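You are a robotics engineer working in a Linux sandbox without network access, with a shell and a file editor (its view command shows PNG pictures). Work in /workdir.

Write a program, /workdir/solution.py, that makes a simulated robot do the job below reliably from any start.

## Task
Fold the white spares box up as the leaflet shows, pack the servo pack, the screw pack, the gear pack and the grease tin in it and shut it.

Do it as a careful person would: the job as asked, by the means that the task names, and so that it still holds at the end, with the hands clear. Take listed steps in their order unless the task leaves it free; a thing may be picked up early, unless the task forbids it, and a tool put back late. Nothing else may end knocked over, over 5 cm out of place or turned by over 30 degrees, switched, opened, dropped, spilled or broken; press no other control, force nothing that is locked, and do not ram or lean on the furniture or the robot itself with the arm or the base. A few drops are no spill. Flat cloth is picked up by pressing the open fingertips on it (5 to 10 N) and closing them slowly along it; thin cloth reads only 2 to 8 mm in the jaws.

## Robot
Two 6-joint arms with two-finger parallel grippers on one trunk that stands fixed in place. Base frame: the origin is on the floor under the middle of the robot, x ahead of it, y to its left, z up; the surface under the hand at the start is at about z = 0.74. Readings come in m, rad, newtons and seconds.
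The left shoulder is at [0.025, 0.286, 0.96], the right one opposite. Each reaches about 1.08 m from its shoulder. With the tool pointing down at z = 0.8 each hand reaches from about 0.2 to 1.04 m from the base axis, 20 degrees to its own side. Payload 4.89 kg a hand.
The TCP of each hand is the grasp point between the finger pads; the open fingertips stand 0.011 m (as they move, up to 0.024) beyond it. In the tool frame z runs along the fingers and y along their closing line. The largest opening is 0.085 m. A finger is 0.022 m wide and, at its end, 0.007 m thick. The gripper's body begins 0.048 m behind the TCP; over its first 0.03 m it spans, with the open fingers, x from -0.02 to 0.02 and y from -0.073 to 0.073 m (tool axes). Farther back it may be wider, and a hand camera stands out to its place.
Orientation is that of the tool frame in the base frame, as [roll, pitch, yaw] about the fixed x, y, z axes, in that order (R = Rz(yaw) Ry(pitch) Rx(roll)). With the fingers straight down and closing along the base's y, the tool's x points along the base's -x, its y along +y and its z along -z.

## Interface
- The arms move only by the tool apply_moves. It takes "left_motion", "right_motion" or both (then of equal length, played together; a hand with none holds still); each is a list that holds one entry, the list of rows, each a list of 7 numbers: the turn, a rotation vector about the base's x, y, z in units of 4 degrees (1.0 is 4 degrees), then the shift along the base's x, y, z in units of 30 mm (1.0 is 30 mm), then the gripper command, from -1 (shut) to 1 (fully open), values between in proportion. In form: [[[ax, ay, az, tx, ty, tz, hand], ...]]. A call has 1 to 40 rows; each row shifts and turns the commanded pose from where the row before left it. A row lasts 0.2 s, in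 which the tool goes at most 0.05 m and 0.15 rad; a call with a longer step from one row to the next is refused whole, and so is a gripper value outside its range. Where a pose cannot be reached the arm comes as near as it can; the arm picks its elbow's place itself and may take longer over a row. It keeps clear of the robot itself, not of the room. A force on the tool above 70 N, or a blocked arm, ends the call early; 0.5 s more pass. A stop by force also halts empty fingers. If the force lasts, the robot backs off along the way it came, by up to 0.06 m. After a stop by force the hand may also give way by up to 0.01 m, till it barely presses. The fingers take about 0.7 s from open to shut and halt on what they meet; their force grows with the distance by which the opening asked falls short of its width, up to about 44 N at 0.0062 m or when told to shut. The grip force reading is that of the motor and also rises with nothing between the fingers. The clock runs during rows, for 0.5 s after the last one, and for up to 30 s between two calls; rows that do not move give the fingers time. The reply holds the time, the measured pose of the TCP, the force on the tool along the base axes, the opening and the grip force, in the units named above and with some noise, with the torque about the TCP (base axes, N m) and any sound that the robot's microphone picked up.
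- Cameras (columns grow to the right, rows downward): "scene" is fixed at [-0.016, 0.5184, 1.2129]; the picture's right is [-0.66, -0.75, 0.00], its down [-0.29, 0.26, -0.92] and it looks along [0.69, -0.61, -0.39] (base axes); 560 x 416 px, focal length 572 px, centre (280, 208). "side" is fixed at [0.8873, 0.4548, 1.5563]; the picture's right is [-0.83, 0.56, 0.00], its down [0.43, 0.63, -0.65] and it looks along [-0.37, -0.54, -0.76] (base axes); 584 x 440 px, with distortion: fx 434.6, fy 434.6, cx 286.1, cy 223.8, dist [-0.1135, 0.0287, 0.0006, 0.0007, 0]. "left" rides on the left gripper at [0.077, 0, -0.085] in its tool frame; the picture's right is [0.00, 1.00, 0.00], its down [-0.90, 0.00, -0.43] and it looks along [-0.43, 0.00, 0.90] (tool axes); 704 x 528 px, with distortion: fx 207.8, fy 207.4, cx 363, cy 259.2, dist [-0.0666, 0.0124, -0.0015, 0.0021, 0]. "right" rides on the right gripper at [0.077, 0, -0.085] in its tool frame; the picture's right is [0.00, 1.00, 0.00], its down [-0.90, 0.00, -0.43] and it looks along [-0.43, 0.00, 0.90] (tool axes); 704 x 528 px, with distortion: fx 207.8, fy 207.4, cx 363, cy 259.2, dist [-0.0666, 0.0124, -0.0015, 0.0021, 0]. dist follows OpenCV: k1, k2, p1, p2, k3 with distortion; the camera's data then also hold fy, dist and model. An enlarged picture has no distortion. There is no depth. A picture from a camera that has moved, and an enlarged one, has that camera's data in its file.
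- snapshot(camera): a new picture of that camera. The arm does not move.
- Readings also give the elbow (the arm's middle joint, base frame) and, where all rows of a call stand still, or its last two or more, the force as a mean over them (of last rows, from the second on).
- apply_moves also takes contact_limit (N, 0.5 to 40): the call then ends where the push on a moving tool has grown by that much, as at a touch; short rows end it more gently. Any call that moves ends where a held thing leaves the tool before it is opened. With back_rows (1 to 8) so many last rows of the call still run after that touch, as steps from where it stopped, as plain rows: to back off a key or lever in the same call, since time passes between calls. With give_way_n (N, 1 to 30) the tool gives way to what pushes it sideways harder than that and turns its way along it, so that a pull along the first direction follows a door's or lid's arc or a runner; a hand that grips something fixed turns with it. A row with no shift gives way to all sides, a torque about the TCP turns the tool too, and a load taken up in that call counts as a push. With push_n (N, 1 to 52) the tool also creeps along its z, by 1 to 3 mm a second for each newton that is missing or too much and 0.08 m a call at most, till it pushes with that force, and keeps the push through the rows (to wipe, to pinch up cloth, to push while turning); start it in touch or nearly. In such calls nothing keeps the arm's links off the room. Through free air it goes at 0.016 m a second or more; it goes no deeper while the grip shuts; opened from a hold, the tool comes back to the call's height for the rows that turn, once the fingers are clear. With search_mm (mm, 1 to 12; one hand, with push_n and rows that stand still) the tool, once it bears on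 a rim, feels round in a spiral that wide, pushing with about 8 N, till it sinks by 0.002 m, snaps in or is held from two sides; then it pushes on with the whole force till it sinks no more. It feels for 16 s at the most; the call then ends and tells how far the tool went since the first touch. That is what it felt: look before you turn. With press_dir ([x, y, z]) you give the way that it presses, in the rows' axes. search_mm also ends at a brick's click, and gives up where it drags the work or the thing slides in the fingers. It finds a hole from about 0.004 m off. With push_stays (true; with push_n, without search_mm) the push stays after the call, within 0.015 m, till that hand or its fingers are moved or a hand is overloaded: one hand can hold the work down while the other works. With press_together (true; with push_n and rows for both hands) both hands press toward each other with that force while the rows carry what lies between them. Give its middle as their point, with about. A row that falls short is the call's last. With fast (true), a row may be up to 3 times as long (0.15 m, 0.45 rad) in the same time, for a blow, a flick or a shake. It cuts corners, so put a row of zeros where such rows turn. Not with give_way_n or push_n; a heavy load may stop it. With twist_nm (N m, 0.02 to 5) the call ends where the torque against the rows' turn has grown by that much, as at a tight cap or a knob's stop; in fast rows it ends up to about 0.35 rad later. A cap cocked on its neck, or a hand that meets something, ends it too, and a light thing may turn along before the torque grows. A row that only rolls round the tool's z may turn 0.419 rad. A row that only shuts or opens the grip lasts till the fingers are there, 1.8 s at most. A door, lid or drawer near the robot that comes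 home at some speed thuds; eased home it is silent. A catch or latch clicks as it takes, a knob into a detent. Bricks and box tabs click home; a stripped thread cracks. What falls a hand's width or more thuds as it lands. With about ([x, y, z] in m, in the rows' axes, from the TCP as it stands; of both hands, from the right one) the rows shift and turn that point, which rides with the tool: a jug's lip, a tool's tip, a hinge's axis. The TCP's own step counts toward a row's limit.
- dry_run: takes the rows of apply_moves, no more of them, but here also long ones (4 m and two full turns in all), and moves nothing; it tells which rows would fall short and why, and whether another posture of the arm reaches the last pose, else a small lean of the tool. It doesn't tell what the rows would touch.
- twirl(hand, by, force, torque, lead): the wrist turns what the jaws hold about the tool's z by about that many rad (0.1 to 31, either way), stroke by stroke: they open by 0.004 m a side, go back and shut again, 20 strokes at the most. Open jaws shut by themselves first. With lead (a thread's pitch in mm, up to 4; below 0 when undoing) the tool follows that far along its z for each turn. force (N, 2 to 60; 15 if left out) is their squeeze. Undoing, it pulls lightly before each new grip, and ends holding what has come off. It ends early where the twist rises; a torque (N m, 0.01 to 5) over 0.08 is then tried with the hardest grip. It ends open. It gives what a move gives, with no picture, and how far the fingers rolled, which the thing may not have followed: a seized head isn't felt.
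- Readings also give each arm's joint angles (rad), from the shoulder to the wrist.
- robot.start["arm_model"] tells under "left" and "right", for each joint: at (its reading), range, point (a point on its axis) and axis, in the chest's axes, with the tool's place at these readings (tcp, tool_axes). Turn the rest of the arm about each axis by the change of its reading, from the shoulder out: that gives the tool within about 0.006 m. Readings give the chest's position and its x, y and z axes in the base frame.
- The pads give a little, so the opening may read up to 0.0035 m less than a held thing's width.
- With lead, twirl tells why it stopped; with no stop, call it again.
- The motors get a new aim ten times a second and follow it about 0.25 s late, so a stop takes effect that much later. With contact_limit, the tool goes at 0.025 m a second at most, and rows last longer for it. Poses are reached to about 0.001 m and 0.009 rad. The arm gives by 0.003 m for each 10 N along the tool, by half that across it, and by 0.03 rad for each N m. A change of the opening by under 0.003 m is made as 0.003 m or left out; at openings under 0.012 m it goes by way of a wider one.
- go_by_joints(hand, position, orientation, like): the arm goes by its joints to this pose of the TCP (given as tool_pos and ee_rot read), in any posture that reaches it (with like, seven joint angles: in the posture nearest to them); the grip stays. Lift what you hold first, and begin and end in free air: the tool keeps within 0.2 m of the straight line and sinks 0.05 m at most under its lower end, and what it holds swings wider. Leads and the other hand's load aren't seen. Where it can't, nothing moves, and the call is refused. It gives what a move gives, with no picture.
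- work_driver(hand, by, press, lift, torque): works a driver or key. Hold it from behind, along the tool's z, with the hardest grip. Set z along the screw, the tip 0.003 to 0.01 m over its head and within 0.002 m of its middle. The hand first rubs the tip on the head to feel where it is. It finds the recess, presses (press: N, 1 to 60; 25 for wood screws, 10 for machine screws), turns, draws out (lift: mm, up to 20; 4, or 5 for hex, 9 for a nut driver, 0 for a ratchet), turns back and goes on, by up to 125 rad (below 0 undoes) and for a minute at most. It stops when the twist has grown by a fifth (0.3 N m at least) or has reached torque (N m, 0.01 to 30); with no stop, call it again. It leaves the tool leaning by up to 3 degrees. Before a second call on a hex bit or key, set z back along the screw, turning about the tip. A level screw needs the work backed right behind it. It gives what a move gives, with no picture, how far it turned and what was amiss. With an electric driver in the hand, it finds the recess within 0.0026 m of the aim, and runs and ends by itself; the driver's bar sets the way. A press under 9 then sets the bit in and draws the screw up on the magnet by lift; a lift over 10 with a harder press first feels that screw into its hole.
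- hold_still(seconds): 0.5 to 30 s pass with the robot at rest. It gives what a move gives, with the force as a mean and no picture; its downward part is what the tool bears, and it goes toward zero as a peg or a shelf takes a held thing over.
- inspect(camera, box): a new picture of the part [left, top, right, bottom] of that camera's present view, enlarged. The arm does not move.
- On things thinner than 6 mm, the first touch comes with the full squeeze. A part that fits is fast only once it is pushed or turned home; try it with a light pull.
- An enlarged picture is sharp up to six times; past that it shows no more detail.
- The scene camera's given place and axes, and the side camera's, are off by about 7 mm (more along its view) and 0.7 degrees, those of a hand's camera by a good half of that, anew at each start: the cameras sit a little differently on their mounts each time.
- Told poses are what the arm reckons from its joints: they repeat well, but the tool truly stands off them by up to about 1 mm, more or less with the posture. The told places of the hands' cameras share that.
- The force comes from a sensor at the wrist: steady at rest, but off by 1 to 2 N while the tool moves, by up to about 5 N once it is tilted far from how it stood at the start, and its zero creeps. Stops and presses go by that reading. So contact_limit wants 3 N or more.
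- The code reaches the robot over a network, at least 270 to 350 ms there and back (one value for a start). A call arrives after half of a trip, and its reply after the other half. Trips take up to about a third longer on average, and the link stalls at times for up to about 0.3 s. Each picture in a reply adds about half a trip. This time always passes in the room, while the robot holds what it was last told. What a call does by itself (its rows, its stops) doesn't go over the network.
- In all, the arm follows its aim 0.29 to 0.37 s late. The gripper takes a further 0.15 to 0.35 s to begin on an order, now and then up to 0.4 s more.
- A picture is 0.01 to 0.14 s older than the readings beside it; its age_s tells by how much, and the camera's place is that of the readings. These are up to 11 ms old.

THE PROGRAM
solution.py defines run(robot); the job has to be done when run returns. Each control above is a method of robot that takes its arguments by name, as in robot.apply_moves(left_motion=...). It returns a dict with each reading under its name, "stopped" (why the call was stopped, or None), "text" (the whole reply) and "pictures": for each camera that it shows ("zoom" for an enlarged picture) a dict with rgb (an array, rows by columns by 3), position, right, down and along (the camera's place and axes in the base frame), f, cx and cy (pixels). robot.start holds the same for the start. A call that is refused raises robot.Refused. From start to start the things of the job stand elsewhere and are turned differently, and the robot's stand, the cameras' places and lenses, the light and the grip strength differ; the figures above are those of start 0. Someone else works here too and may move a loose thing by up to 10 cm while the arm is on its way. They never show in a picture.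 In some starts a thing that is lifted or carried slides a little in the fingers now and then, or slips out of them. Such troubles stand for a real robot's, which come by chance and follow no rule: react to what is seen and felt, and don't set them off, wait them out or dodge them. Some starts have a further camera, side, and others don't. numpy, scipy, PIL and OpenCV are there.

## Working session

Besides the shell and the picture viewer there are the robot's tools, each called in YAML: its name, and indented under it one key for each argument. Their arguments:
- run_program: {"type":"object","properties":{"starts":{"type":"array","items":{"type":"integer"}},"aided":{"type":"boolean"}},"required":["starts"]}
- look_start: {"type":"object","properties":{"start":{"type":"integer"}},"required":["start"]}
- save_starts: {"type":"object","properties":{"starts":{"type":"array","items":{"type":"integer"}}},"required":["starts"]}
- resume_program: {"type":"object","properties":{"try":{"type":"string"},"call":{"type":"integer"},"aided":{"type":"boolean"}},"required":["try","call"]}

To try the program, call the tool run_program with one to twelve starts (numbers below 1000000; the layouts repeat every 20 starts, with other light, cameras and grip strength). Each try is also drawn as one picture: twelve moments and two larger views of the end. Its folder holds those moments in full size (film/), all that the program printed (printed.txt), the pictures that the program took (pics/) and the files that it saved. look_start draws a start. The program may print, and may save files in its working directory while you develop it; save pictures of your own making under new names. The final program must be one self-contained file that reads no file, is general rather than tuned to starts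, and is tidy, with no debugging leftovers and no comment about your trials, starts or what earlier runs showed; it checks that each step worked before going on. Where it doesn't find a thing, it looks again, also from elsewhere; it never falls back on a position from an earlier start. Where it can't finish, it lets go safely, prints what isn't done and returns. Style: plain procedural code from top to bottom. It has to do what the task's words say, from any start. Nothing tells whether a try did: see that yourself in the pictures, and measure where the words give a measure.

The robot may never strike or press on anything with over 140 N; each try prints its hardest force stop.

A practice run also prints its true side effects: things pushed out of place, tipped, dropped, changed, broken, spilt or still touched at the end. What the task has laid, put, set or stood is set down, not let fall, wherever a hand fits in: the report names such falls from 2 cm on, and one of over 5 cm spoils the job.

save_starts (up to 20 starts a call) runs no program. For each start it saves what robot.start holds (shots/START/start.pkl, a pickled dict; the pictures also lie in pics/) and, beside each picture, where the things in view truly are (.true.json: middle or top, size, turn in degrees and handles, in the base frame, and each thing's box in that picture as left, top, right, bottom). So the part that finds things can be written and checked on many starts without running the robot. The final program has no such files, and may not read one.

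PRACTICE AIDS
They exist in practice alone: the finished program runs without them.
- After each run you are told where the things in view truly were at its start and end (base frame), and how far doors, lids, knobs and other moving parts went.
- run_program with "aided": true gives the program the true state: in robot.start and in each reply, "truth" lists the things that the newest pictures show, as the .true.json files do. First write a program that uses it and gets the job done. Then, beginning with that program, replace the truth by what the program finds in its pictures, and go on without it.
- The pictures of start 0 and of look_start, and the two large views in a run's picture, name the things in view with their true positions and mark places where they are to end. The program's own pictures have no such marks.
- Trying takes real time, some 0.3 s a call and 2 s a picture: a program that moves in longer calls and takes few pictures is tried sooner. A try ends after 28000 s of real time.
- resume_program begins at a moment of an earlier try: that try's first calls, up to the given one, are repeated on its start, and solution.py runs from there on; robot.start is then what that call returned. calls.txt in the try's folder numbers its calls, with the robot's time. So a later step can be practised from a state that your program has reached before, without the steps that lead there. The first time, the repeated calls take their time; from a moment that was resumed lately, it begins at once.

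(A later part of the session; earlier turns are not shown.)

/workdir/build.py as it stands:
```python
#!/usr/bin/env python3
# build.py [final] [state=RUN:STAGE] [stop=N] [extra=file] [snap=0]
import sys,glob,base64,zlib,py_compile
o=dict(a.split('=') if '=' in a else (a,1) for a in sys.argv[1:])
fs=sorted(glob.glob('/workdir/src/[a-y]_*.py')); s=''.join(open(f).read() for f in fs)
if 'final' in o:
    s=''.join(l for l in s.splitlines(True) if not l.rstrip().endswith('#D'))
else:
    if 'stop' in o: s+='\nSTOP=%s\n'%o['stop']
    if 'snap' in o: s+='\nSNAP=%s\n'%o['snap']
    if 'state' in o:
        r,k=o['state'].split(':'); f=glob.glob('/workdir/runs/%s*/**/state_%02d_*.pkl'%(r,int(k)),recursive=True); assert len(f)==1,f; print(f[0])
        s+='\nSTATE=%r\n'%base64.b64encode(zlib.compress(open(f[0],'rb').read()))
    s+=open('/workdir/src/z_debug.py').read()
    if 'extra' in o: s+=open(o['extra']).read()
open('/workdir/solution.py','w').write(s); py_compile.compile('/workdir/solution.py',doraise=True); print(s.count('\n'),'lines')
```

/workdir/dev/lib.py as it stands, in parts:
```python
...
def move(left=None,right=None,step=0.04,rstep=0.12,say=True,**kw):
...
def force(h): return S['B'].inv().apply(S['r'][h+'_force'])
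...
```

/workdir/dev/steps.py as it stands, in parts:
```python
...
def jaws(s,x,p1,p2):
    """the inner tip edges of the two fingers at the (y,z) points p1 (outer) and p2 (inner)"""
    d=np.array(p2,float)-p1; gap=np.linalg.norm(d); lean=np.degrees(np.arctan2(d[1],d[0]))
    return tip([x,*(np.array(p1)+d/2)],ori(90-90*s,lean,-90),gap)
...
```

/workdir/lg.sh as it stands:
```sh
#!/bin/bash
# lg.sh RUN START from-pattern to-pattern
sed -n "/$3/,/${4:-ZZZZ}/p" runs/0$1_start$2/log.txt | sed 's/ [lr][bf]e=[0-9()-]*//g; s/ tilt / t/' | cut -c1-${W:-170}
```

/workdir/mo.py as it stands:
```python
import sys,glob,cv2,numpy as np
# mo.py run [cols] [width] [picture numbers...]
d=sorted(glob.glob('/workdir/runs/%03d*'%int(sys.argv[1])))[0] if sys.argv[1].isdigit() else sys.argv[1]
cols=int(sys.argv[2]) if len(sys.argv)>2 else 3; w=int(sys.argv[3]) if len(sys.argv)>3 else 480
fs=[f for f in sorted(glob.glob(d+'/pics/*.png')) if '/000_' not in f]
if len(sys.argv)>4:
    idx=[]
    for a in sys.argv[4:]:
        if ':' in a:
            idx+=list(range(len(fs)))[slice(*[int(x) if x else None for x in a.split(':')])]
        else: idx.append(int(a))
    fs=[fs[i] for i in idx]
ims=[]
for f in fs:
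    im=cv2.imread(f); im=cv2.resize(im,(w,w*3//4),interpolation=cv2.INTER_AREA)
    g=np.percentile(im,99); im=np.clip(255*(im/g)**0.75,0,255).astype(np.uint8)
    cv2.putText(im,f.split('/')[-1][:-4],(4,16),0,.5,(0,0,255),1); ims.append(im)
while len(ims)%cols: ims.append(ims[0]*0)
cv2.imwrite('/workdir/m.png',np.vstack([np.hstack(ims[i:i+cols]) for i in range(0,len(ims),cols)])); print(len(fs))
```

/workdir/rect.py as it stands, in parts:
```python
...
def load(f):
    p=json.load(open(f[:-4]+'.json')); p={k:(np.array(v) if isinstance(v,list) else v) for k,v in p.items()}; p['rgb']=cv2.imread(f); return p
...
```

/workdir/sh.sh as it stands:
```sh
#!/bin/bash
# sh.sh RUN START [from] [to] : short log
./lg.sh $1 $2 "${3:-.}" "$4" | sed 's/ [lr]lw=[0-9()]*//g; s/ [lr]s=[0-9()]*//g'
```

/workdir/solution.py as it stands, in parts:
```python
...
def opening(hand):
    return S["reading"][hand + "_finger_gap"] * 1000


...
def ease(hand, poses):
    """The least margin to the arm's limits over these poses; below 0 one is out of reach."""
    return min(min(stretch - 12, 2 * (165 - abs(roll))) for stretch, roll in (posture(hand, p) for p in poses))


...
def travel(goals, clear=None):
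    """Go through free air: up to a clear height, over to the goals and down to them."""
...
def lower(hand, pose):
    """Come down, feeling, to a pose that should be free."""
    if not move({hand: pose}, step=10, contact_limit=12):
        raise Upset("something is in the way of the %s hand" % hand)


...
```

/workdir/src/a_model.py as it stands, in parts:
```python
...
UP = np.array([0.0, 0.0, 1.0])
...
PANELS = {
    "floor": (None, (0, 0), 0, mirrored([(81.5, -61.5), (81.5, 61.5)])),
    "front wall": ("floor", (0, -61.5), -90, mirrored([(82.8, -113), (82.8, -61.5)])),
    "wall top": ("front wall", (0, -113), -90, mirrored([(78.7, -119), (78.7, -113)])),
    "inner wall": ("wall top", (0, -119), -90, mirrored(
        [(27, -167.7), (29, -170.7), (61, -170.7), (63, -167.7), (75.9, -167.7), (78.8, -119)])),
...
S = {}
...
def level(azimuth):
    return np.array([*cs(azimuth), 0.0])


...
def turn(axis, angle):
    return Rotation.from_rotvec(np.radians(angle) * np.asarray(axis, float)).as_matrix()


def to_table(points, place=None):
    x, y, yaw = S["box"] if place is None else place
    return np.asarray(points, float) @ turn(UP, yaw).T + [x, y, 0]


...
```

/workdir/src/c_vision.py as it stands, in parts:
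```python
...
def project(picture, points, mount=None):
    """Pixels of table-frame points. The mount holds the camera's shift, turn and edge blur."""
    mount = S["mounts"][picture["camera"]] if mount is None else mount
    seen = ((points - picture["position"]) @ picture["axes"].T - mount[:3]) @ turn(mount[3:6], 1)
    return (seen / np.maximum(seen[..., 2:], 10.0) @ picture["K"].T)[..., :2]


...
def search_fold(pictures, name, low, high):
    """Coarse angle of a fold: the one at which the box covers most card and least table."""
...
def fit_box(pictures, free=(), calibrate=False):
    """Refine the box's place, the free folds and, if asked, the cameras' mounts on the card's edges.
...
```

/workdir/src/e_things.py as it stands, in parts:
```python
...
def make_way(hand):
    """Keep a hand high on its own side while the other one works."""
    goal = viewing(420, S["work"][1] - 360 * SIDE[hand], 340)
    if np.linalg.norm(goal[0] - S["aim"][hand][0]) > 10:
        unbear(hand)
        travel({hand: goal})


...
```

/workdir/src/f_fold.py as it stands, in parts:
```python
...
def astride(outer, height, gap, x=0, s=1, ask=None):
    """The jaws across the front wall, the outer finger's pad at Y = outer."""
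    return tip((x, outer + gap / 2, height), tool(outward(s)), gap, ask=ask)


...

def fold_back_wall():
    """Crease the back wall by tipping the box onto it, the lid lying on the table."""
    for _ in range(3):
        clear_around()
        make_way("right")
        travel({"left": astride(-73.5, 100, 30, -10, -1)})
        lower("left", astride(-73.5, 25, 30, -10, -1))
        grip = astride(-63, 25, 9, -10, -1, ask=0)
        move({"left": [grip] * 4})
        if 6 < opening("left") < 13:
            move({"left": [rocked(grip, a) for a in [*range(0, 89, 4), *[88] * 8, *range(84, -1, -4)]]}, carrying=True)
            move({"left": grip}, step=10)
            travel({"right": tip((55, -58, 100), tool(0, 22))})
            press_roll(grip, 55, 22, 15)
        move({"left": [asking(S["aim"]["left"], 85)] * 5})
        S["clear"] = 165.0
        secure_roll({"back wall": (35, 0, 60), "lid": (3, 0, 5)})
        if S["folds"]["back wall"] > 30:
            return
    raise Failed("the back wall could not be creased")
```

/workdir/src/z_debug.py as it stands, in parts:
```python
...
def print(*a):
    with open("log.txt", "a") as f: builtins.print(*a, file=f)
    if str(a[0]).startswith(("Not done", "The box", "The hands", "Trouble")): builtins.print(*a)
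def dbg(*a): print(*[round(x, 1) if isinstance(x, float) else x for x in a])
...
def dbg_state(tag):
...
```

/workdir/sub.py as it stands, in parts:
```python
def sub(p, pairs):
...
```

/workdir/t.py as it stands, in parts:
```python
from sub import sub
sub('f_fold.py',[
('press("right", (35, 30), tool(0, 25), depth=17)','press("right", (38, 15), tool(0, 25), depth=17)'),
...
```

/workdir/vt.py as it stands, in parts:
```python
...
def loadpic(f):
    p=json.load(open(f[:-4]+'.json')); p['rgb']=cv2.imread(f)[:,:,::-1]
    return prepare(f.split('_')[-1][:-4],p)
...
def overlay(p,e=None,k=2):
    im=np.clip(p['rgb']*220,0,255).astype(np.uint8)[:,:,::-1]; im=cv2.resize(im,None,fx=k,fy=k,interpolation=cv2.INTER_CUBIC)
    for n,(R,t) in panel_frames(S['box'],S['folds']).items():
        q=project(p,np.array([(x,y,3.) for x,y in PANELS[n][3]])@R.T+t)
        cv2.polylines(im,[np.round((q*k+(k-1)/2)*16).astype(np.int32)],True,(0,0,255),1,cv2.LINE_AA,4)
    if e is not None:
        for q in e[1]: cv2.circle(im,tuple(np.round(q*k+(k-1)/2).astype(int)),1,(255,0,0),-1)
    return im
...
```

```bash
cd /workdir; cat > dev/rock.py <<'E'

def rocked(pose, angle):
    swing, pivot = turn(level(S["box"][2]), -angle), to_table((0, 61.5, 1.5))
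    draw = turn(UP, S["box"][2]) @ [0, np.interp(angle, [0, 16, 60, 88], [0, -115, -80, -120]), 0.5 * min(angle, 1)]
    return pivot + swing @ (pose[0] - pivot) + draw, swing @ pose[1], pose[2]

def TEST():
    make_way("right")
    Z = 12
    travel({"left": astride(-73.5, 100, 30, -10, -1)})
    lower("left", astride(-73.5, Z, 30, -10, -1))
    grip = astride(-63, Z, 9, -10, -1, ask=0)
    move({"left": [grip] * 4})
    dbg("gap", opening("left"), force("left")); dbg_state("grip")
    dbg([round(ease("left", [rocked(grip, a)])) for a in range(0, 89, 4)])
    for lo, hi in ((0, 24), (24, 32), (32, 40), (40, 48), (48, 60), (60, 89)):
        move({"left": [rocked(grip, a) for a in range(lo, hi + 1, 4)]}, carrying=True)
        dbg("gap", opening("left"), force("left"), S["reading"]["left_finger_force"]); dbg_state("rock %d" % hi)
    return True
E
./build.py stop=13 state=051_start16:12 extra=dev/rock.py
```

```text
/workdir/runs/051_start16/state_12_203.pkl
1635 lines
```

resume_program:
  try: "051_start16"
  call: 203
  aided: true

```text
start 16: the program ran to its end; ended at 617 s after 18 calls; force stops 0; side effects: wb box front is still touched; wb box inner is still touched; picture: runs/055_start16/film.png
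truly, at the start (base frame, m): white spares box middle [0.573, 0.023, 0.741], turned -58.0 degrees; servo pack middle [0.714, 0.28, 0.75], turned 173.0 degrees; white spares box inside top [0.575, 0.024, 0.743], turned -58.0 degrees; screw pack middle [0.686, -0.258, 0.748], turned -156.0 degrees; gear pack middle [0.507, 0.199, 0.748], turned -90.0 degrees; grease tin middle [0.662, -0.158, 0.748], turned -166.0 degrees; white spares box left lid wing middle [0.67, 0.194, 0.741], turned to 0.0 degrees (shut 90.0, open 0.0); white spares box right front ear middle [0.555, -0.114, 0.741], turned to -0.0 degrees (shut 90.0, open 0.0); white spares box lid flap middle [0.783, 0.152, 0.741], turned to 0.0 degrees (shut 90.0, open 0.0); white spares box lid middle [0.717, 0.111, 0.741], turned to -0.0 degrees (shut 90.0, open 0.0); white spares box right side middle [0.629, -0.069, 0.741], turned to -0.0 degrees (shut 90.0, open 0.0); white spares box left back ear middle [0.591, 0.159, 0.741], turned to 0.0 degrees (shut 90.0, open 0.0); white spares box wall top middle [0.474, -0.038, 0.741], turned to -0.0 degrees (shut 90.0, open 0.0); white spares box inner wall middle [0.45, -0.053, 0.741], turned to -0.0 degrees (shut 90.0, open 0.0); white spares box front wall middle [0.499, -0.023, 0.741], turned to -0.0 degrees (shut 90.0, open 0.0); white spares box back wall middle [0.648, 0.068, 0.741], turned to -0.0 degrees (shut 90.0, open 0.0)
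truly, at the end (base frame, m): white spares box middle [0.469, 0.047, 0.804], turned -90.0 degrees; servo pack middle [0.714, 0.28, 0.75], turned 173.0 degrees; white spares box inside top [0.471, 0.047, 0.803], turned -90.0 degrees; screw pack middle [0.686, -0.258, 0.748], turned -156.0 degrees; gear pack middle [0.469, 0.22, 0.748], turned -89.0 degrees; grease tin middle [0.662, -0.158, 0.748], turned -166.0 degrees; white spares box inner wall middle [0.492, 0.047, 0.861], turned to 94.9 degrees (shut 90.0, open 0.0); white spares box front wall middle [0.491, 0.047, 0.867], turned to 90.5 degrees (shut 90.0, open 0.0); white spares box wall top middle [0.517, 0.047, 0.865], turned to 85.6 degrees (shut 90.0, open 0.0); white spares box left side middle [0.495, 0.129, 0.806], turned to 89.0 degrees (shut 90.0, open 0.0); white spares box right side middle [0.495, -0.035, 0.806], turned to 89.3 degrees (shut 90.0, open 0.0); white spares box back wall middle [0.498, 0.047, 0.742], turned to 85.0 degrees (shut 90.0, open 0.0); white spares box left back ear middle [0.499, 0.1, 0.747], turned to 89.2 degrees (shut 90.0, open 0.0); white spares box right back ear middle [0.498, -0.006, 0.747], turned to 89.3 degrees (shut 90.0, open 0.0); white spares box lid middle [0.58, 0.047, 0.742], turned to 1.8 degrees (shut 90.0, open 0.0); white spares box left lid wing middle [0.583, 0.124, 0.76], turned to 88.6 degrees (shut 90.0, open 0.0)
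truly, parts that move: white spares box left lid wing turns from 90 (shut) to 0 (open) degrees: 0 at the start, 0 to 88.7 on the way, 88.6 at the end; white spares box right front ear turns from 90 (shut) to 0 (open) degrees: -0 at the start, -0 to -0 on the way, -0 at the end; white spares box lid flap turns from 90 (shut) to 0 (open) degrees: 0 at the start, 0 to 46.5 on the way, 46.5 at the end; white spares box lid turns from 90 (shut) to 0 (open) degrees: -0 at the start, -0 to 15.7 on the way, 1.8 at the end; white spares box right side turns from 90 (shut) to 0 (open) degrees: -0 at the start, -0 to 89.8 on the way, 89.3 at the end; white spares box left back ear turns from 90 (shut) to 0 (open) degrees: 0 at the start, 0 to 89.2 on the way, 89.2 at the end; white spares box wall top turns from 90 (shut) to 0 (open) degrees: -0 at the start, -0 to 87.1 on the way, 85.6 at the end; white spares box inner wall turns from 90 (shut) to 0 (open) degrees: -0 at the start, -0 to 94.9 on the way, 94.9 at the end
The box is folded, packed and shut.
```

```bash
cd /workdir; cat runs/055_start16/log.txt; python mo.py 55 3 500 2:8
```

```text
gap 9.7 [-0.2 -0.1  0.8]
#208 grip box [1.  0.6 0.3] tilt 0 fw=90 iw=94 lbe=76 lfe=90 ls=90 rbe=82 rs=90 wt=87
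[205, 206, 206, 206, 206, 203, 199, 196, 192, 189, 186, 182, 179, 176, 159, 137, 123, 109, 96, 84, 72, 61, 50]
gap 9.7 [-2.5  0.1  3.4] 21.8
#210 rock 24 box [   1.4 -100.9   -0.1] tilt 22 bw=14 fw=90 iw=94 lbe=76 lfe=90 lid=8 ls=89 rbe=82 rs=90 wt=87
gap 9.9 [-3.9 -0.6  7.2] 21.9
#212 rock 32 box [  1.7 -88.7  -0.1] tilt 28 bw=17 fw=90 iw=94 lbe=77 lfe=90 lid=11 ls=89 rbe=82 rs=90 wt=87
gap 11.5 [-3.6 -0.5  7.9] 20.9
#214 rock 40 box [  1.4 -74.7  -0.1] tilt 34 bw=20 fw=90 iw=94 lbe=79 lfe=90 lid=14 ls=89 rbe=82 rs=90 wt=87
gap 12.9 [-3.  -0.1  7.7] 20.4
#216 rock 48 box [  1.8 -60.2  -0.3] tilt 41 bw=26 fw=90 iw=94 lbe=81 lid=15 llw=89 ls=89 rbe=83 rs=90 wt=87
gap 9.2 [-2.9 -0.3  3.2] 21.8
#218 rock 60 box [  0.9 -46.2  -0.5] tilt 58 bw=55 fw=90 iw=95 lbe=87 lid=4 llw=89 ls=89 rbe=87 rs=89 wt=86
gap 9.2 [-2.3  0.4  3.6] 22.2
#220 rock 89 box [  1.8 -56.9  -0.1] tilt 86 bw=85 fw=90 iw=95 lbe=89 lid=2 llw=89 ls=89 rbe=89 rs=89 wt=86
#221 end box [  1.8 -56.9  -0.1] tilt 86 bw=85 fw=90 iw=95 lbe=89 lid=2 llw=89 ls=89 rbe=89 rs=89 wt=86
The box is folded, packed and shut.
6
```

```bash
cd /workdir; grep -h "^work" runs/0[345]*/log.txt | awk '{print $2,$3,$4,$5}' | sort | uniq -c | sort -k2 | head -40; python - <<'E'
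from sub import sub
sub('f_fold.py',[(('def rocked(pose, angle):','def fold_back_wall():'),'''def rocked(pose, angle, draw):
    """A pose carried along as the box is tipped back about its rear crease and drawn forward."""
    swing, pivot = turn(level(S["box"][2]), -angle), to_table((0, 61.5, 1.5))
    return pivot + swing @ (pose[0] - pivot) + turn(UP, S["box"][2]) @ [0, -draw, 0.5 * min(angle, 1)], swing @ pose[1], pose[2]


'''),
('''lower("left", astride(-73.5, 25, 30, -10, -1))
        grip = astride(-63, 25, 9, -10, -1, ask=0)''','''lower("left", astride(-73.5, 12, 30, -10, -1))
        grip = astride(-63, 12, 9, -10, -1, ask=0)'''),
('''            move({"left": [rocked(grip, a) for a in [*range(0, 89, 4), *[88] * 8, *range(84, -1, -4)]]}, carrying=True)
''','''            # While the crease gives, the box is pushed back: the table's drag then helps the jaws.
            there = [rocked(grip, a, np.interp(a, [0, 16, 60, 88], [0, 115, 80, 120])) for a in [*range(0, 89, 4), *[88] * 8]]
            move({"left": there + [rocked(grip, a, 120 * a / 88) for a in range(84, -1, -4)]}, carrying=True)
''')])
E
sed -n '/^def rocked/,$p' src/f_fold.py; cat sub.py
```

```text
      2 [518. 40. -90.] [
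      2 [521. 35. -90.] [
      1 [524. 40. -90.] [
      2 [527. 30. -90.] [
      2 [527. 35. -90.] [
     19 [527. 40. -90.] [
      4 [542. 40. -90.] [
def rocked(pose, angle, draw):
    """A pose carried along as the box is tipped back about its rear crease and drawn forward."""
    swing, pivot = turn(level(S["box"][2]), -angle), to_table((0, 61.5, 1.5))
    return pivot + swing @ (pose[0] - pivot) + turn(UP, S["box"][2]) @ [0, -draw, 0.5 * min(angle, 1)], swing @ pose[1], pose[2]


def fold_back_wall():
    """Crease the back wall by tipping the box onto it, the lid lying on the table."""
    for _ in range(3):
        clear_around()
        make_way("right")
        travel({"left": astride(-73.5, 100, 30, -10, -1)})
        lower("left", astride(-73.5, 12, 30, -10, -1))
        grip = astride(-63, 12, 9, -10, -1, ask=0)
        move({"left": [grip] * 4})
        if 6 < opening("left") < 13:
            # While the crease gives, the box is pushed back: the table's drag then helps the jaws.
            there = [rocked(grip, a, np.interp(a, [0, 16, 60, 88], [0, 115, 80, 120])) for a in [*range(0, 89, 4), *[88] * 8]]
            move({"left": there + [rocked(grip, a, 120 * a / 88) for a in range(84, -1, -4)]}, carrying=True)
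            move({"left": grip}, step=10)
            travel({"right": tip((55, -58, 100), tool(0, 22))})
            press_roll(grip, 55, 22, 15)
        move({"left": [asking(S["aim"]["left"], 85)] * 5})
        S["clear"] = 165.0
        secure_roll({"back wall": (35, 0, 60), "lid": (3, 0, 5)})
        if S["folds"]["back wall"] > 30:
            return
    raise Failed("the back wall could not be creased")
def sub(p, pairs):
    p='/workdir/src/'+p; s=open(p).read()
    for a,b in pairs:
        if isinstance(a,tuple):
            i=s.index(a[0]); j=s.index(a[1],i) if a[1] else len(s); s=s[:i]+b+s[j:]
        else:
            assert s.count(a)==1,(p,a,s.count(a)); s=s.replace(a,b)
    open(p,'w').write(s)
```

```bash
cd /workdir; cat src/c_vision.py; for s in 8 16 14 6 18 19 11 2; do ./sh.sh 51 $s "stage 17" | grep look; done
```

```text
# ---------------------------------------------------------------- pictures

CELL = 3.0
GRID = np.stack(np.meshgrid(np.arange(150, 1150, CELL), np.arange(-600, 700, CELL), [0.0], indexing="ij"), -1)[:, :, 0]


def prepare(camera, picture):
    """A picture without lens distortion, with a map that is +1 on white card and -1 on the table."""
    K = np.array([[picture["f"], 0, picture["cx"]], [0, picture.get("fy", picture["f"]), picture["cy"]], [0, 0, 1]])
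    rgb = np.asarray(picture["rgb"], np.float32)[:, :, :3]
    if picture.get("dist") is not None:
        rgb = cv2.undistort(rgb, K, np.array(picture["dist"], float))
    soft = cv2.GaussianBlur(rgb, (0, 0), 1.0) + 4
    white = np.median(soft[soft.min(2) >= np.percentile(soft.min(2), 92)], axis=0)
    red, _, blue = (soft / white).transpose(2, 0, 1)
    warm, bright = np.clip((np.log(red / blue) - 0.12) / 0.18, 0, 1), np.clip((blue - 0.3) / 0.2, 0, 1)
    return {"camera": camera, "K": K, "rgb": (rgb + 4) / white,
            "card": ((1 - warm) * bright - warm * np.clip((red - 0.15) / 0.1, 0, 1)).astype(np.float32),
            "position": np.array(picture["position"]) * 1000 - TABLE_HEIGHT * UP,
            "axes": np.array([picture["right"], picture["down"], picture["along"]], float)}


def take(*cameras):
    return [prepare(camera, S["robot"].snapshot(camera=camera)["pictures"][camera]) for camera in cameras]


def project(picture, points, mount=None):
    """Pixels of table-frame points. The mount holds the camera's shift, turn and edge blur."""
    mount = S["mounts"][picture["camera"]] if mount is None else mount
    seen = ((points - picture["position"]) @ picture["axes"].T - mount[:3]) @ turn(mount[3:6], 1)
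    return (seen / np.maximum(seen[..., 2:], 10.0) @ picture["K"].T)[..., :2]


def project_all(picture, polygons):
    return np.split(project(picture, np.concatenate(polygons)), np.cumsum([len(p) for p in polygons])[:-1])


def sample(image, pixels):
    pixels = pixels.astype(np.float32)
    return cv2.remap(image.astype(np.float32), pixels[..., 0], pixels[..., 1], cv2.INTER_LINEAR)


def filled(polygons, shape):
    mask = np.zeros(shape, np.uint8)
    for polygon in polygons:
        cv2.fillPoly(mask, [np.round(np.clip(polygon, -9000, 9000) * 16).astype(np.int32)], 1, shift=4)
    return mask


def cells(points):
    """Column and row of table-frame points in the maps of the table."""
    return (np.asarray(points)[..., :2] - GRID[0, 0, :2])[..., ::-1] / CELL


# ---------------------------------------------------------------- finding the box

def search_box(pictures, yaws, radius):
    """Coarse place of the box: its outline is laid over the table at each turn."""
    maps = [sample(p["card"], project(p, GRID)) for p in pictures]
    x, y, _ = S["box"]
    column, row = np.round(cells([x, y])).astype(int)
    best = (-np.inf, None)
    for yaw in yaws:
        score = 0
        for picture, seen in zip(pictures, maps):
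            eye = picture["position"]
            shadows = [eye + (f - eye) * eye[2] / np.maximum(eye[2] - f[:, 2:], 30) for f in card_faces((x, y, yaw), S["folds"])]
            mask = filled([(f[:, 1::-1] - [y, x]) / CELL + 110 for f in shadows], (221, 221)).astype(np.float32)
            rim = cv2.blur(mask, (3, 3)) - cv2.blur(mask, (15, 15))
            score = score + cv2.filter2D(seen, -1, rim + 0.05 * mask, borderType=cv2.BORDER_CONSTANT)
        score[np.hypot(GRID[..., 0] - x, GRID[..., 1] - y) > radius] = -np.inf
        if score.max() > best[0]:
            best = (score.max(), (*GRID.reshape(-1, 3)[score.argmax(), :2], yaw))
    S["box"] = np.array(best[1])


def over_table(picture):
    """The pixels that look toward the table top, where white can only be card."""
    rows, columns = np.indices(picture["card"].shape)
    rays = np.dstack([columns, rows, np.ones_like(rows)]) @ np.linalg.inv(picture["K"]).T @ picture["axes"]
    return room(picture["position"] - rays * picture["position"][2] / np.minimum(rays[..., 2:], -0.01)).min(2) > 8


def search_fold(pictures, name, low, high):
    """Coarse angle of a fold: the one at which the box covers most card and least table."""
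    angles = np.arange(low, high + 1, 5.0)
    scores = -0.3 * abs(angles - S["folds"][name])
    for picture in pictures:
        evidence = np.minimum(picture["card"], over_table(picture))
        for i, angle in enumerate(angles):
            faces = card_faces(S["box"], {**S["folds"], name: angle})
            scores[i] += (evidence * filled(project_all(picture, faces), evidence.shape)).sum()
    S["folds"][name] = angles[scores.argmax()]


def rim_points():
    """Points along the card's cut edges, each with its panel and the edge's direction."""
    names, points, directions = [], [], []
    for name, (_, _, _, outline) in PANELS.items():
        corners = np.array([(x, y, 0.0) for x, y in outline])
        for a, b in zip(corners, np.roll(corners, -1, axis=0)):
            length = np.linalg.norm(b - a)
            for d in np.arange(3, length - 2.9, 3.0):
                for z in (0, 3):
                    names.append(list(PANELS).index(name))
                    points.append(a + unit(b - a) * d + z * UP)
                    directions.append(unit(b - a))
    return np.array(names), np.array(points), np.array(directions)


RIM_PANEL, RIM_POINT, RIM_DIRECTION = rim_points()


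def rim(place, folds, along=0.0):
    R, t = (np.array(part)[RIM_PANEL] for part in zip(*panel_frames(place, folds).values()))
    return np.einsum("nij,nj->ni", R, RIM_POINT + along * RIM_DIRECTION) + t


def card_edges(picture, span):
    """Where the card's outline against the table lies, within span pixels of where it is expected."""
    height, width = picture["card"].shape
    pixels = project(picture, rim(S["box"], S["folds"]))
    normals = (project(picture, rim(S["box"], S["folds"], 1.0)) - pixels)[:, ::-1] * [1, -1]
    normals /= np.linalg.norm(normals, axis=1, keepdims=True) + 1e-9
    mask = filled([4 * f for f in project_all(picture, card_faces(S["box"], S["folds"]))], (4 * height, 4 * width))

    def covered(distance):
        return map_coordinates(mask, 4 * (pixels + distance * normals).T[::-1], order=0, cval=1) > 0

    normals[covered(0.4)] *= -1
    index = np.flatnonzero(~covered(0.4) & ~covered(3) & ~covered(5) & covered(-2.5))
    if len(index) == 0:
        return index, pixels[index], normals[index], 0
    steps = np.arange(-span - 4, span + 4.1, 0.5)
    lines = sample(picture["rgb"], pixels[index, None] + steps[:, None] * normals[index, None]) + 0.01
    inner, outer = cv2.blur(lines, (3, 1))[:, 3:-13], cv2.blur(lines, (3, 1))[:, 13:-3]
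    fall = cv2.GaussianBlur(lines[:, 7:-9, 2] - lines[:, 9:-7, 2], (5, 1), 1.0)
    warmth_in, warmth_out = (np.log(c[..., 0] / c[..., 2]) for c in (inner, outer))
    likely = (warmth_in < 0.22) & (warmth_out - warmth_in > 0.15) & (outer[..., 0] > 0.15) & (inner[..., 2] > 1.25 * outer[..., 2])
    peak = (fall >= np.roll(fall, 1, 1)) & (fall > np.roll(fall, -1, 1)) & (fall > 0.04) & likely
    peak[:, [0, -1]] = False
    k = np.where(peak, fall / (1 + (steps[8:-8] / span) ** 2), 0).argmax(1)
    found = np.flatnonzero(peak.any(1))
    a, b, c = (fall[found, k[found] + i] for i in (-1, 0, 1))
    offset = steps[8:-8][k[found]] + 0.25 * (a - c) / (a - 2 * b + c)
    return index[found], pixels[index[found]] + offset[:, None] * normals[index[found]], normals[index[found]], len(index)


def fit_box(pictures, free=(), calibrate=False):
    """Refine the box's place, the free folds and, if asked, the cameras' mounts on the card's edges.

    Returns the share of the outline that is seen where it should be."""
    cameras = sorted({p["camera"] for p in pictures}) if calibrate else []
    first = np.r_[S["box"], [S["folds"][name] for name in free], *(S["mounts"][c] for c in cameras)]
    doubt = np.r_[30, 30, 10, [25] * len(free), [5, 5, 8, 0.5, 0.5, 0.5, 0.3] * len(cameras)]

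    def unpack(x):
        mounts = dict(zip(cameras, x[3 + len(free):].reshape(-1, 7)))
        return x[:3], {**S["folds"], **dict(zip(free, x[3:]))}, {**S["mounts"], **mounts}

    def misses(x):
        place, folds, mounts = unpack(x)
        points = rim(place, folds)
        return np.concatenate([((project(p, points[index], mounts[p["camera"]]) - pixels) * normals).sum(1) + mounts[p["camera"]][6]
                               for p, (index, pixels, normals, _) in zip(pictures, edges)])

    x = first
    for span in (14, 9, 6, 3, 2):
        edges = [card_edges(p, span) for p in pictures]
        x = least_squares(lambda v: np.r_[misses(v), (v - first) / doubt], x, loss="cauchy", f_scale=span / 5, max_nfev=12, x_scale=doubt).x
        S["box"], S["folds"], S["mounts"] = unpack(x)
    S["miss"] = misses(x); S["edges"] = edges  #D
    return np.sum(abs(misses(x)) < 1) / max(1, sum(e[3] for e in edges))


# ---------------------------------------------------------------- finding the table and the things

def outline(place):
    """The flat blank's panels, laid on the table at that place."""
    return [to_table([(x, y, 0) for x, y in panel[3]], place) for panel in PANELS.values()]


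def distance_from(polygons):
    """Map of the table with each cell's distance from the nearest polygon."""
    return cv2.distanceTransform(1 - filled([cells(p) for p in polygons], GRID.shape[:2]), cv2.DIST_L2, 5) * CELL


def find_table(pictures):
    """The free rectangle of table top around the blank, as each side's outward normal and offset."""
    away = distance_from(outline(S["box"]))
    votes = 0
    for picture in pictures:
        pixels = project(picture, GRID)
        colour = np.log(sample(cv2.GaussianBlur(picture["rgb"], (0, 0), 1.5), pixels) + 0.005)
        brown = np.median(colour[(away > 15) & (away < 60) & (sample(picture["card"], pixels) < -0.5)], axis=0)
        red, green, blue = (colour - brown).transpose(2, 0, 1)
        like = (abs(red - green) < 0.09) & (abs(green - blue) < 0.16) & (green > -0.9) & (green < -0.5 * brown[1])
        votes = votes + np.where(like, 1.0, -1.0 * (green > -0.7))
    votes = np.where(away < 6, 0.2, np.sign(votes))[::2, ::2].ravel()
    middle = to_table([0, 49, 0])
    best = (-np.inf, None)
    for yaw in range(-45, 45):
        normals = np.array([level(yaw + 90 * k) for k in range(4)])
        reach = (GRID[::2, ::2].reshape(-1, 3) - middle) @ normals.T
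        limits = np.full(4, 150.0)
        for k in list(range(4)) * 3:
            band = (reach[:, k] >= 0) & (reach[:, k - 1] < limits[k - 1]) & (reach[:, k - 3] < limits[k - 3])
            limits[k] = 3 + 3 * np.cumsum(np.bincount((reach[band, k] / 3).astype(int), votes[band])).argmax()
        score = votes[(reach < limits).all(1)].sum()
        if score > best[0]:
            best = (score, (normals, limits + normals @ middle))
    S["table"] = best[1]


def room(points):
    """How far points lie inside each side of the table."""
    normals, offsets = S["table"]
    return offsets - np.asarray(points)[..., :2] @ normals[:, :2].T


def colourful(rgb, colour):
    """0 to 1: how clearly the pixels have that colour."""
    red, green, blue = np.log(rgb + 0.02).transpose(2, 0, 1)
    excess = {"red": red - np.maximum(green, blue) - 0.5, "yellow": np.minimum(red, green) - blue - 0.55,
              "green": green - np.maximum(red, blue) - 0.06, "blue": blue - np.maximum(red, green) - 0.1}[colour]
    return np.clip(excess / 0.2, 0, 1) * (rgb.max(2) > 0.15)


def thing_outline(name, place, margin=0.0):
    a, b = THINGS[name][0] / 2 + margin, THINGS[name][1] / 2 + margin
    corners = [a * level(t) for t in range(0, 360, 15)] if a == b else [(a, b, 0), (-a, b, 0), (-a, -b, 0), (a, -b, 0)]
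    return to_table(corners, place)


def match_thing(name, pictures, centre, radius, floor):
    """Best place for a thing's silhouette within radius of centre, and how well it fits there."""
    length, width, height, colour, _ = THINGS[name]
    cell = 1.0 if radius < 50 else 3.0
    half = int(66 / cell)
    steps = np.arange(-radius - 50, radius + 50, cell)
    grid = np.stack(np.meshgrid(centre[0] + steps, centre[1] + steps, [floor + height], indexing="ij"), -1)[:, :, 0]
    own = [colourful(sample(p["rgb"], project(p, grid)), colour) for p in pictures]
    seen = [np.maximum(o, 0.4 * np.clip(sample(p["card"], project(p, grid)) + 0.6, 0, 1)).astype(np.float32) for o, p in zip(own, pictures)]
    coloured = cv2.blur(np.max(own, 0).astype(np.float32), (int(width / cell),) * 2)
    allowed = (coloured > 0.15) & (room(grid).min(2) > 0) & (np.hypot(steps[:, None], steps) <= radius)
    best = (0.0, None)
    for yaw in np.arange(0, 180, 2 * cell) if length > width else [0]:
        score = 0
        for picture, image in zip(pictures, seen):
            eye = picture["position"] - [centre[0], centre[1], floor]
            masks = []
            for margin in (0, 6):
                top = thing_outline(name, (0, 0, yaw), margin)
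                hull = cv2.convexHull(np.r_[top, top + (eye - top) * height / eye[2]][:, 1::-1].astype(np.float32))[:, 0]
                fine = filled([(hull / cell + half) * 4 + 1.5], (8 * half + 4,) * 2).astype(np.float32)
                masks.append(cv2.resize(fine, (2 * half + 1,) * 2, interpolation=cv2.INTER_AREA))
            inside, around = masks[0], masks[1] - masks[0]
            score = score + cv2.filter2D(image, -1, inside / inside.sum() - around / around.sum()) / len(pictures)
        score[~allowed] = 0
        if score.max() > best[0]:
            best = (score.max(), np.array([*grid.reshape(-1, 3)[score.argmax(), :2], yaw]))
    return best


def find_thing(name, pictures, centre, radius, floor=0.0):
    """Place of a thing within radius of centre, or None if it is not seen there."""
    score, place = match_thing(name, pictures, centre, radius, floor)
    if place is not None:
        score, place = match_thing(name, pictures, place, 24, floor)
    S["score"] = score  #D
    return place if score > 0.25 else None
#329 look [526.6  46.3 -91.3] 0.70  err [ 0.6 -0.1  0.1] fw=91(89) wt=83(85) iw=97(94) bw=88(88) lid=99(94) flap=88(86)
#320 look [525.5  46.1 -91.8] 0.36  err [1.4 0.8 0.3] fw=91(89) wt=83(88) iw=97(91) bw=88(88) lid=99(94) flap=88(86)
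#320 look [525.5  46.1 -91.8] 0.36 searched  fw=91 wt=83 iw=97 bw=88 lid=99 flap=88
#324 look [526.2  45.7 -91.8] 0.64  err [1.  0.  0.2] fw=91 wt=83(88) iw=97 bw=88(88) lid=91(94) flap=88
#327 look [527.1  45.7 -91. ] 0.65  err [-0.1  0.3 -0. ] fw=91(90) wt=83(81) iw=97(98) bw=88(88) lid=117(94) flap=88(85)
#309 look [521.4  49.2 -89.7] 0.52  err [ 0.4  0.5 -0.3] fw=91(89) wt=83(91) iw=97(88) bw=88(88) lid=110(95) flap=88(85)
#329 look [527.2  44.5 -89.7] 0.59  err [-0.3  0.2 -0.1] fw=90(89) wt=83(88) iw=97(92) bw=88(88) lid=101(94) flap=88(86)
#291 look [524.6  48.  -89.7] 0.54  err [-0.3  0.8  0.1] fw=91(89) wt=83(90) iw=97(90) bw=88(88) lid=109(95) flap=88(85)
#310 look [526.3  50.3 -88.7] 0.48  err [-0.3  2.1 -0.1] fw=91(89) wt=83(89) iw=97(90) bw=88(88) lid=108(94) flap=88(85)
#313 look [512.4  41.6 -90.5] 0.43  err [-0.   2.7  0.3] fw=92(89) wt=83(90) iw=97(89) bw=88(88) lid=115(95) flap=88(84)
#313 look [512.4  41.6 -90.5] 0.43 searched  fw=92 wt=83 iw=97 bw=88 lid=116 flap=88
#317 look [513.3  41.4 -90.6] 0.60  err [-0.2  1.9  0.5] fw=92 wt=83(90) iw=97 bw=88(88) lid=99(95) flap=88
```

```bash
cd /workdir; ls *.py *.sh dev; ls runs/051_start16/pics | tail -12; ls runs/051_start2/pics | tail -12
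```

```text
build.py
lg.sh
mk.sh
mo.py
mont.py
peek.py
rect.py
sh.sh
solution.py
sub.py
t.py
t2.py
top.py
vt.py

dev:
arc.py
close_ok.py
e1.py
lib.py
noclick.py
rock.py
steps.py
367_left.json
367_left.png
368_right.json
368_right.png
371_left.json
371_left.png
372_right.json
372_right.png
373_scene.json
373_scene.png
374_zoom.json
374_zoom.png
360_left.json
360_left.png
361_right.json
361_right.png
363_left.json
363_left.png
364_right.json
364_right.png
365_scene.json
365_scene.png
366_zoom.json
366_zoom.png
```

```bash
cd /workdir; cat vt.py | head -60; cat runs/051_start16/pics/367_left.json | head -40; tail -5 runs/051_start16/log.txt
```

```text
import sys,glob,json,time,pickle
src=''.join(open(f).read() for f in sorted(glob.glob('/workdir/src/[ac]_*.py'))); exec(src)
np.set_printoptions(precision=2,suppress=True,linewidth=200)
def loadpic(f):
    p=json.load(open(f[:-4]+'.json')); p['rgb']=cv2.imread(f)[:,:,::-1]
    return prepare(f.split('_')[-1][:-4],p)
def reset():
    S['box']=np.array([600.,0,-90]); S['folds']={k:0. for k in PANELS}; S['mounts']={c:np.zeros(7) for c in ('left','right','scene','side')}
def overlay(p,e=None,k=2):
    im=np.clip(p['rgb']*220,0,255).astype(np.uint8)[:,:,::-1]; im=cv2.resize(im,None,fx=k,fy=k,interpolation=cv2.INTER_CUBIC)
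    for n,(R,t) in panel_frames(S['box'],S['folds']).items():
        q=project(p,np.array([(x,y,3.) for x,y in PANELS[n][3]])@R.T+t)
        cv2.polylines(im,[np.round((q*k+(k-1)/2)*16).astype(np.int32)],True,(0,0,255),1,cv2.LINE_AA,4)
    if e is not None:
        for q in e[1]: cv2.circle(im,tuple(np.round(q*k+(k-1)/2).astype(int)),1,(255,0,0),-1)
    return im
def truth(i):
    T={}
    for f in glob.glob(f'/workdir/shots/{i%20}/pics/*.true.json'):
        for t in json.load(open(f))['things']: T[t['name']]=t
    return T
def mapimg(P):
    im=np.clip(np.max([sample(p['rgb'],project(p,GRID)) for p in P],0)*200,0,255).astype(np.uint8)[:,:,::-1].copy()
    for m,c in ((room(GRID).min(2)>0,(0,255,0)),(distance_from(outline(S['box']))<1,(255,0,0))):
        cv2.drawContours(im,cv2.findContours(m.astype(np.uint8),cv2.RETR_LIST,cv2.CHAIN_APPROX_NONE)[0],-1,c,1)
    return im
{"position": [0.5469, 0.1821, 1.016], "right": [0.0064, 1.0, -0.0045], "down": [0.9041, -0.0039, 0.4273], "along": [0.4273, -0.0068, -0.9041], "f": 207.8, "cx": 363.0, "cy": 259.2, "fy": 207.4, "dist": [-0.0666, 0.0124, -0.0015, 0.0021, 0], "model": "radial", "age_s": 0.042}#320 look [525.5  46.1 -91.8] 0.36  err [1.4 0.8 0.3] fw=91(89) wt=83(88) iw=97(91) bw=88(88) lid=99(94) flap=88(86) ls=94(90) llw=92(88) lfe=90(90) lbe=90(90) rs=94(90) rlw=92(88) rfe=90(90) rbe=90(90)
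#320 look [525.5  46.1 -91.8] 0.36 searched  fw=91 wt=83 iw=97 bw=88 lid=99 flap=88 ls=94 llw=92 lfe=90 lbe=90 rs=94 rlw=92 rfe=90 rbe=90
#324 look [526.2  45.7 -91.8] 0.64  err [1.  0.  0.2] fw=91 wt=83(88) iw=97 bw=88(88) lid=91(94) flap=88 ls=94(90) llw=92(88) lfe=90(90) lbe=90(90) rs=94(90) rlw=92(88) rfe=90 rbe=90(90)
#325 end box [1.  0.  0.2] tilt 0 bw=88 lbe=90 lfe=90 lid=94 llw=88 ls=90 rbe=90 rlw=88 rs=90 wt=88
The box is folded, packed and shut.
```

```bash
cd /workdir; cat > t3.py <<'E'
exec(open('vt.py').read())
k,st,_=pickle.load(open(glob.glob('runs/051_start16/state_17*')[0],'rb')); S.update(st)
S["folds"].update({"back wall": 88, "lid": 92, "flap": 88, ("wing", -1): 92, ("wing", 1): 92, ("ear", -1, 1): 90, ("ear", 1, 1): 90})
P=[loadpic('runs/051_start16/pics/'+f) for f in ('367_left.png','368_right.png')]
print(fit_box(P),S['box'],S['folds'])
ims=[]
for p,e in zip(P,S['edges']):
    im=overlay(p,e,6); c=(project(p,to_table((0,0,30)))*6).astype(int); ims.append(im[c[1]-380:c[1]+380,c[0]-400:c[0]+400])
    print(len(e[0]),e[3])
cv2.imwrite('m.png',np.hstack(ims))
E
python t3.py
```

```text
0.36046511627906974 [525.5   46.11 -91.74] {'floor': 0.0, 'front wall': np.float64(91.2778572236601), 'wall top': 83, 'inner wall': 97, 'back wall': 88, 'lid': 92, 'flap': 88, ('side', -1): np.float64(94.25957387614233), ('wing', -1): 92, ('ear', -1, -1): 90, ('ear', -1, 1): 90, ('side', 1): np.float64(94.42909622709973), ('wing', 1): 92, ('ear', 1, -1): 90, ('ear', 1, 1): 90}
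140 215
151 215
```

View /workdir/m.png

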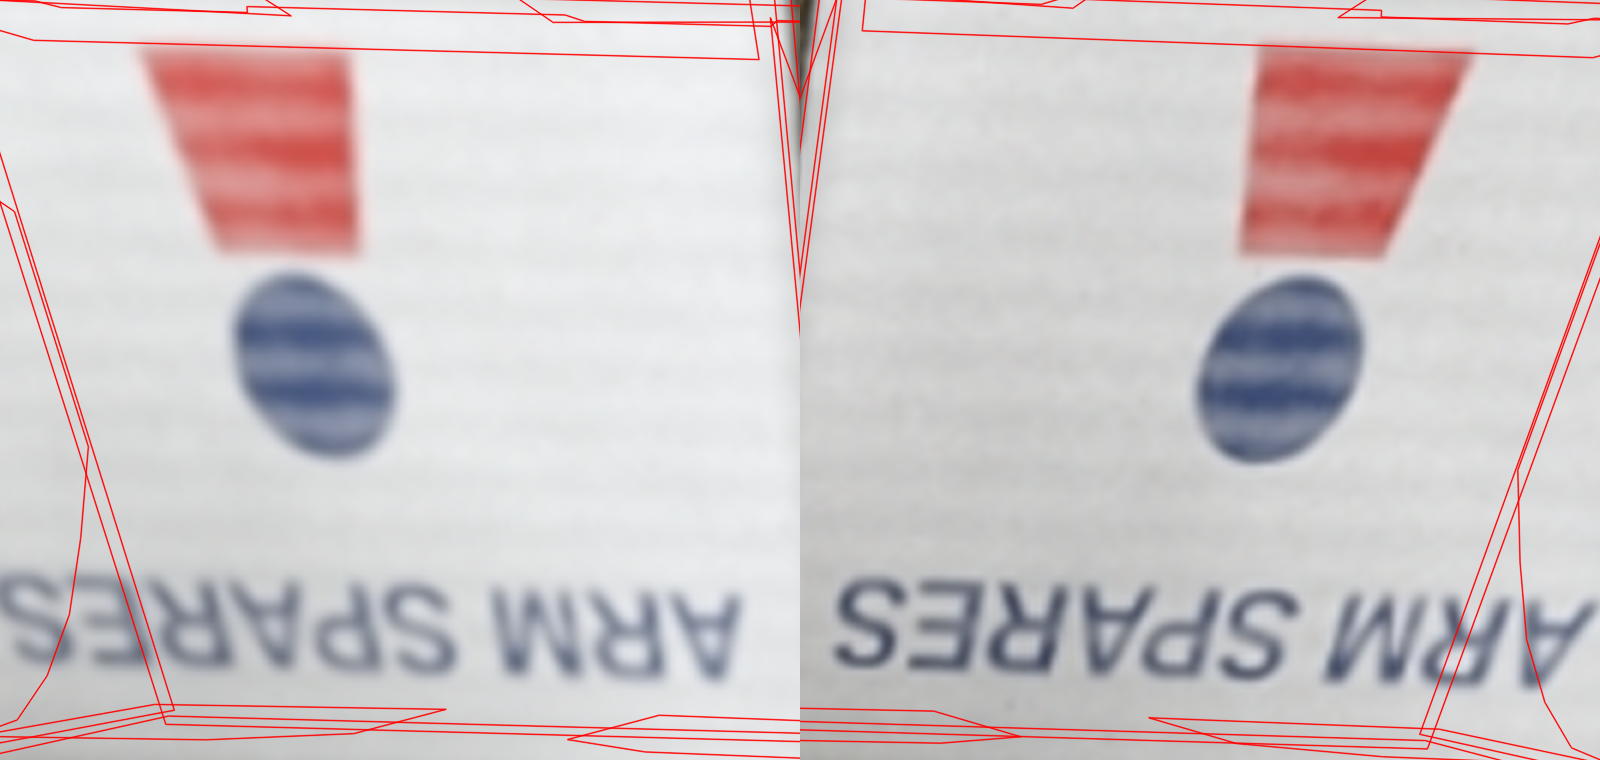

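```bash
cd /workdir; sed -i 's/overlay(p,e,6); c=(project(p,to_table((0,0,30)))\*6)/overlay(p,e,3); c=(project(p,to_table((0,0,30)))*3)/; s/c\[1\]-380:c\[1\]+380/max(0,c[1]-300):max(0,c[1]-300)+600/' t3.py; python t3.py >/dev/null
```

```text
(no output)
```

View /workdir/m.png

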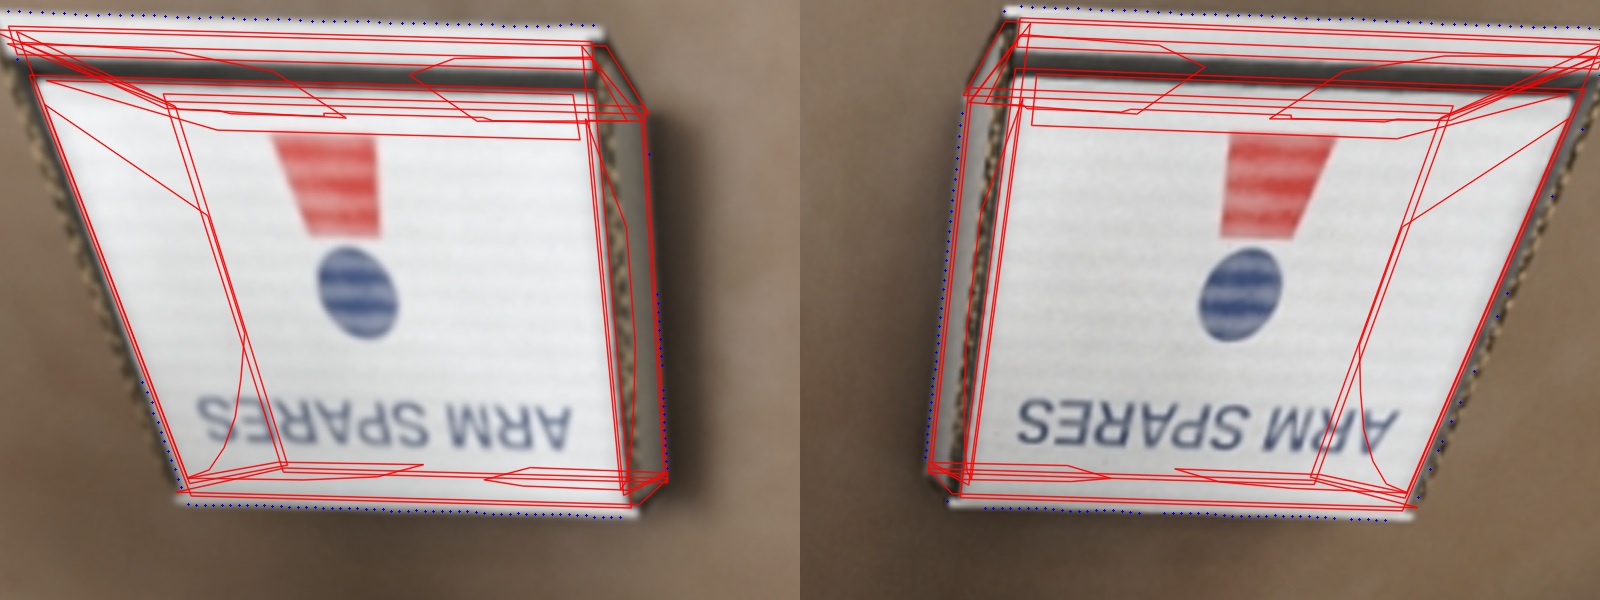

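```bash
cd /workdir; cat > t3.py <<'E'
exec(open('vt.py').read())
for n in (8,16,14,6,18,19,11,2):
    d='runs/051_start%d/'%n
    k,st,_=pickle.load(open(glob.glob(d+'state_17*')[0],'rb')); S.update(st)
    S["folds"].update(dict.fromkeys(list(PANELS)[1:],90.0)); S["folds"].update({"back wall": 88, "lid": 92})
    fs=sorted(glob.glob(d+'pics/*_left.png')); fs=[f for f in fs if json.load(open(f[:-4]+'.json'))['position'][2]<1.05]
    f=fs[-1]; i=int(f.split('/')[-1][:3])
    P=[loadpic(f),loadpic(d+'pics/%03d_right.png'%(i+1))]
    b=S['box']; seen=fit_box(P); search_fold(P,'lid',2,92)
    print(n,seen,S['box']-b,S['folds']['lid'])
E
python t3.py
```

```text
8 0.676605504587156 [ 0.51  0.31 -0.15] 92.0
16 0.5839080459770115 [ 0.79 -0.01 -0.57] 92.0
14 0.6605504587155964 [ 0.85 -0.63 -0.41] 92.0
6 0.6068965517241379 [-0.14  0.11  0.14] 92.0
18 0.5852534562211982 [ 0.53  0.23 -0.18] 92.0
19 0.6620689655172414 [-0.99  0.93  0.06] 92.0
11 0.6857798165137615 [0.4  0.36 0.33] 92.0
2 0.6682027649769585 [-2.4   0.09 -0.53] 92.0
```

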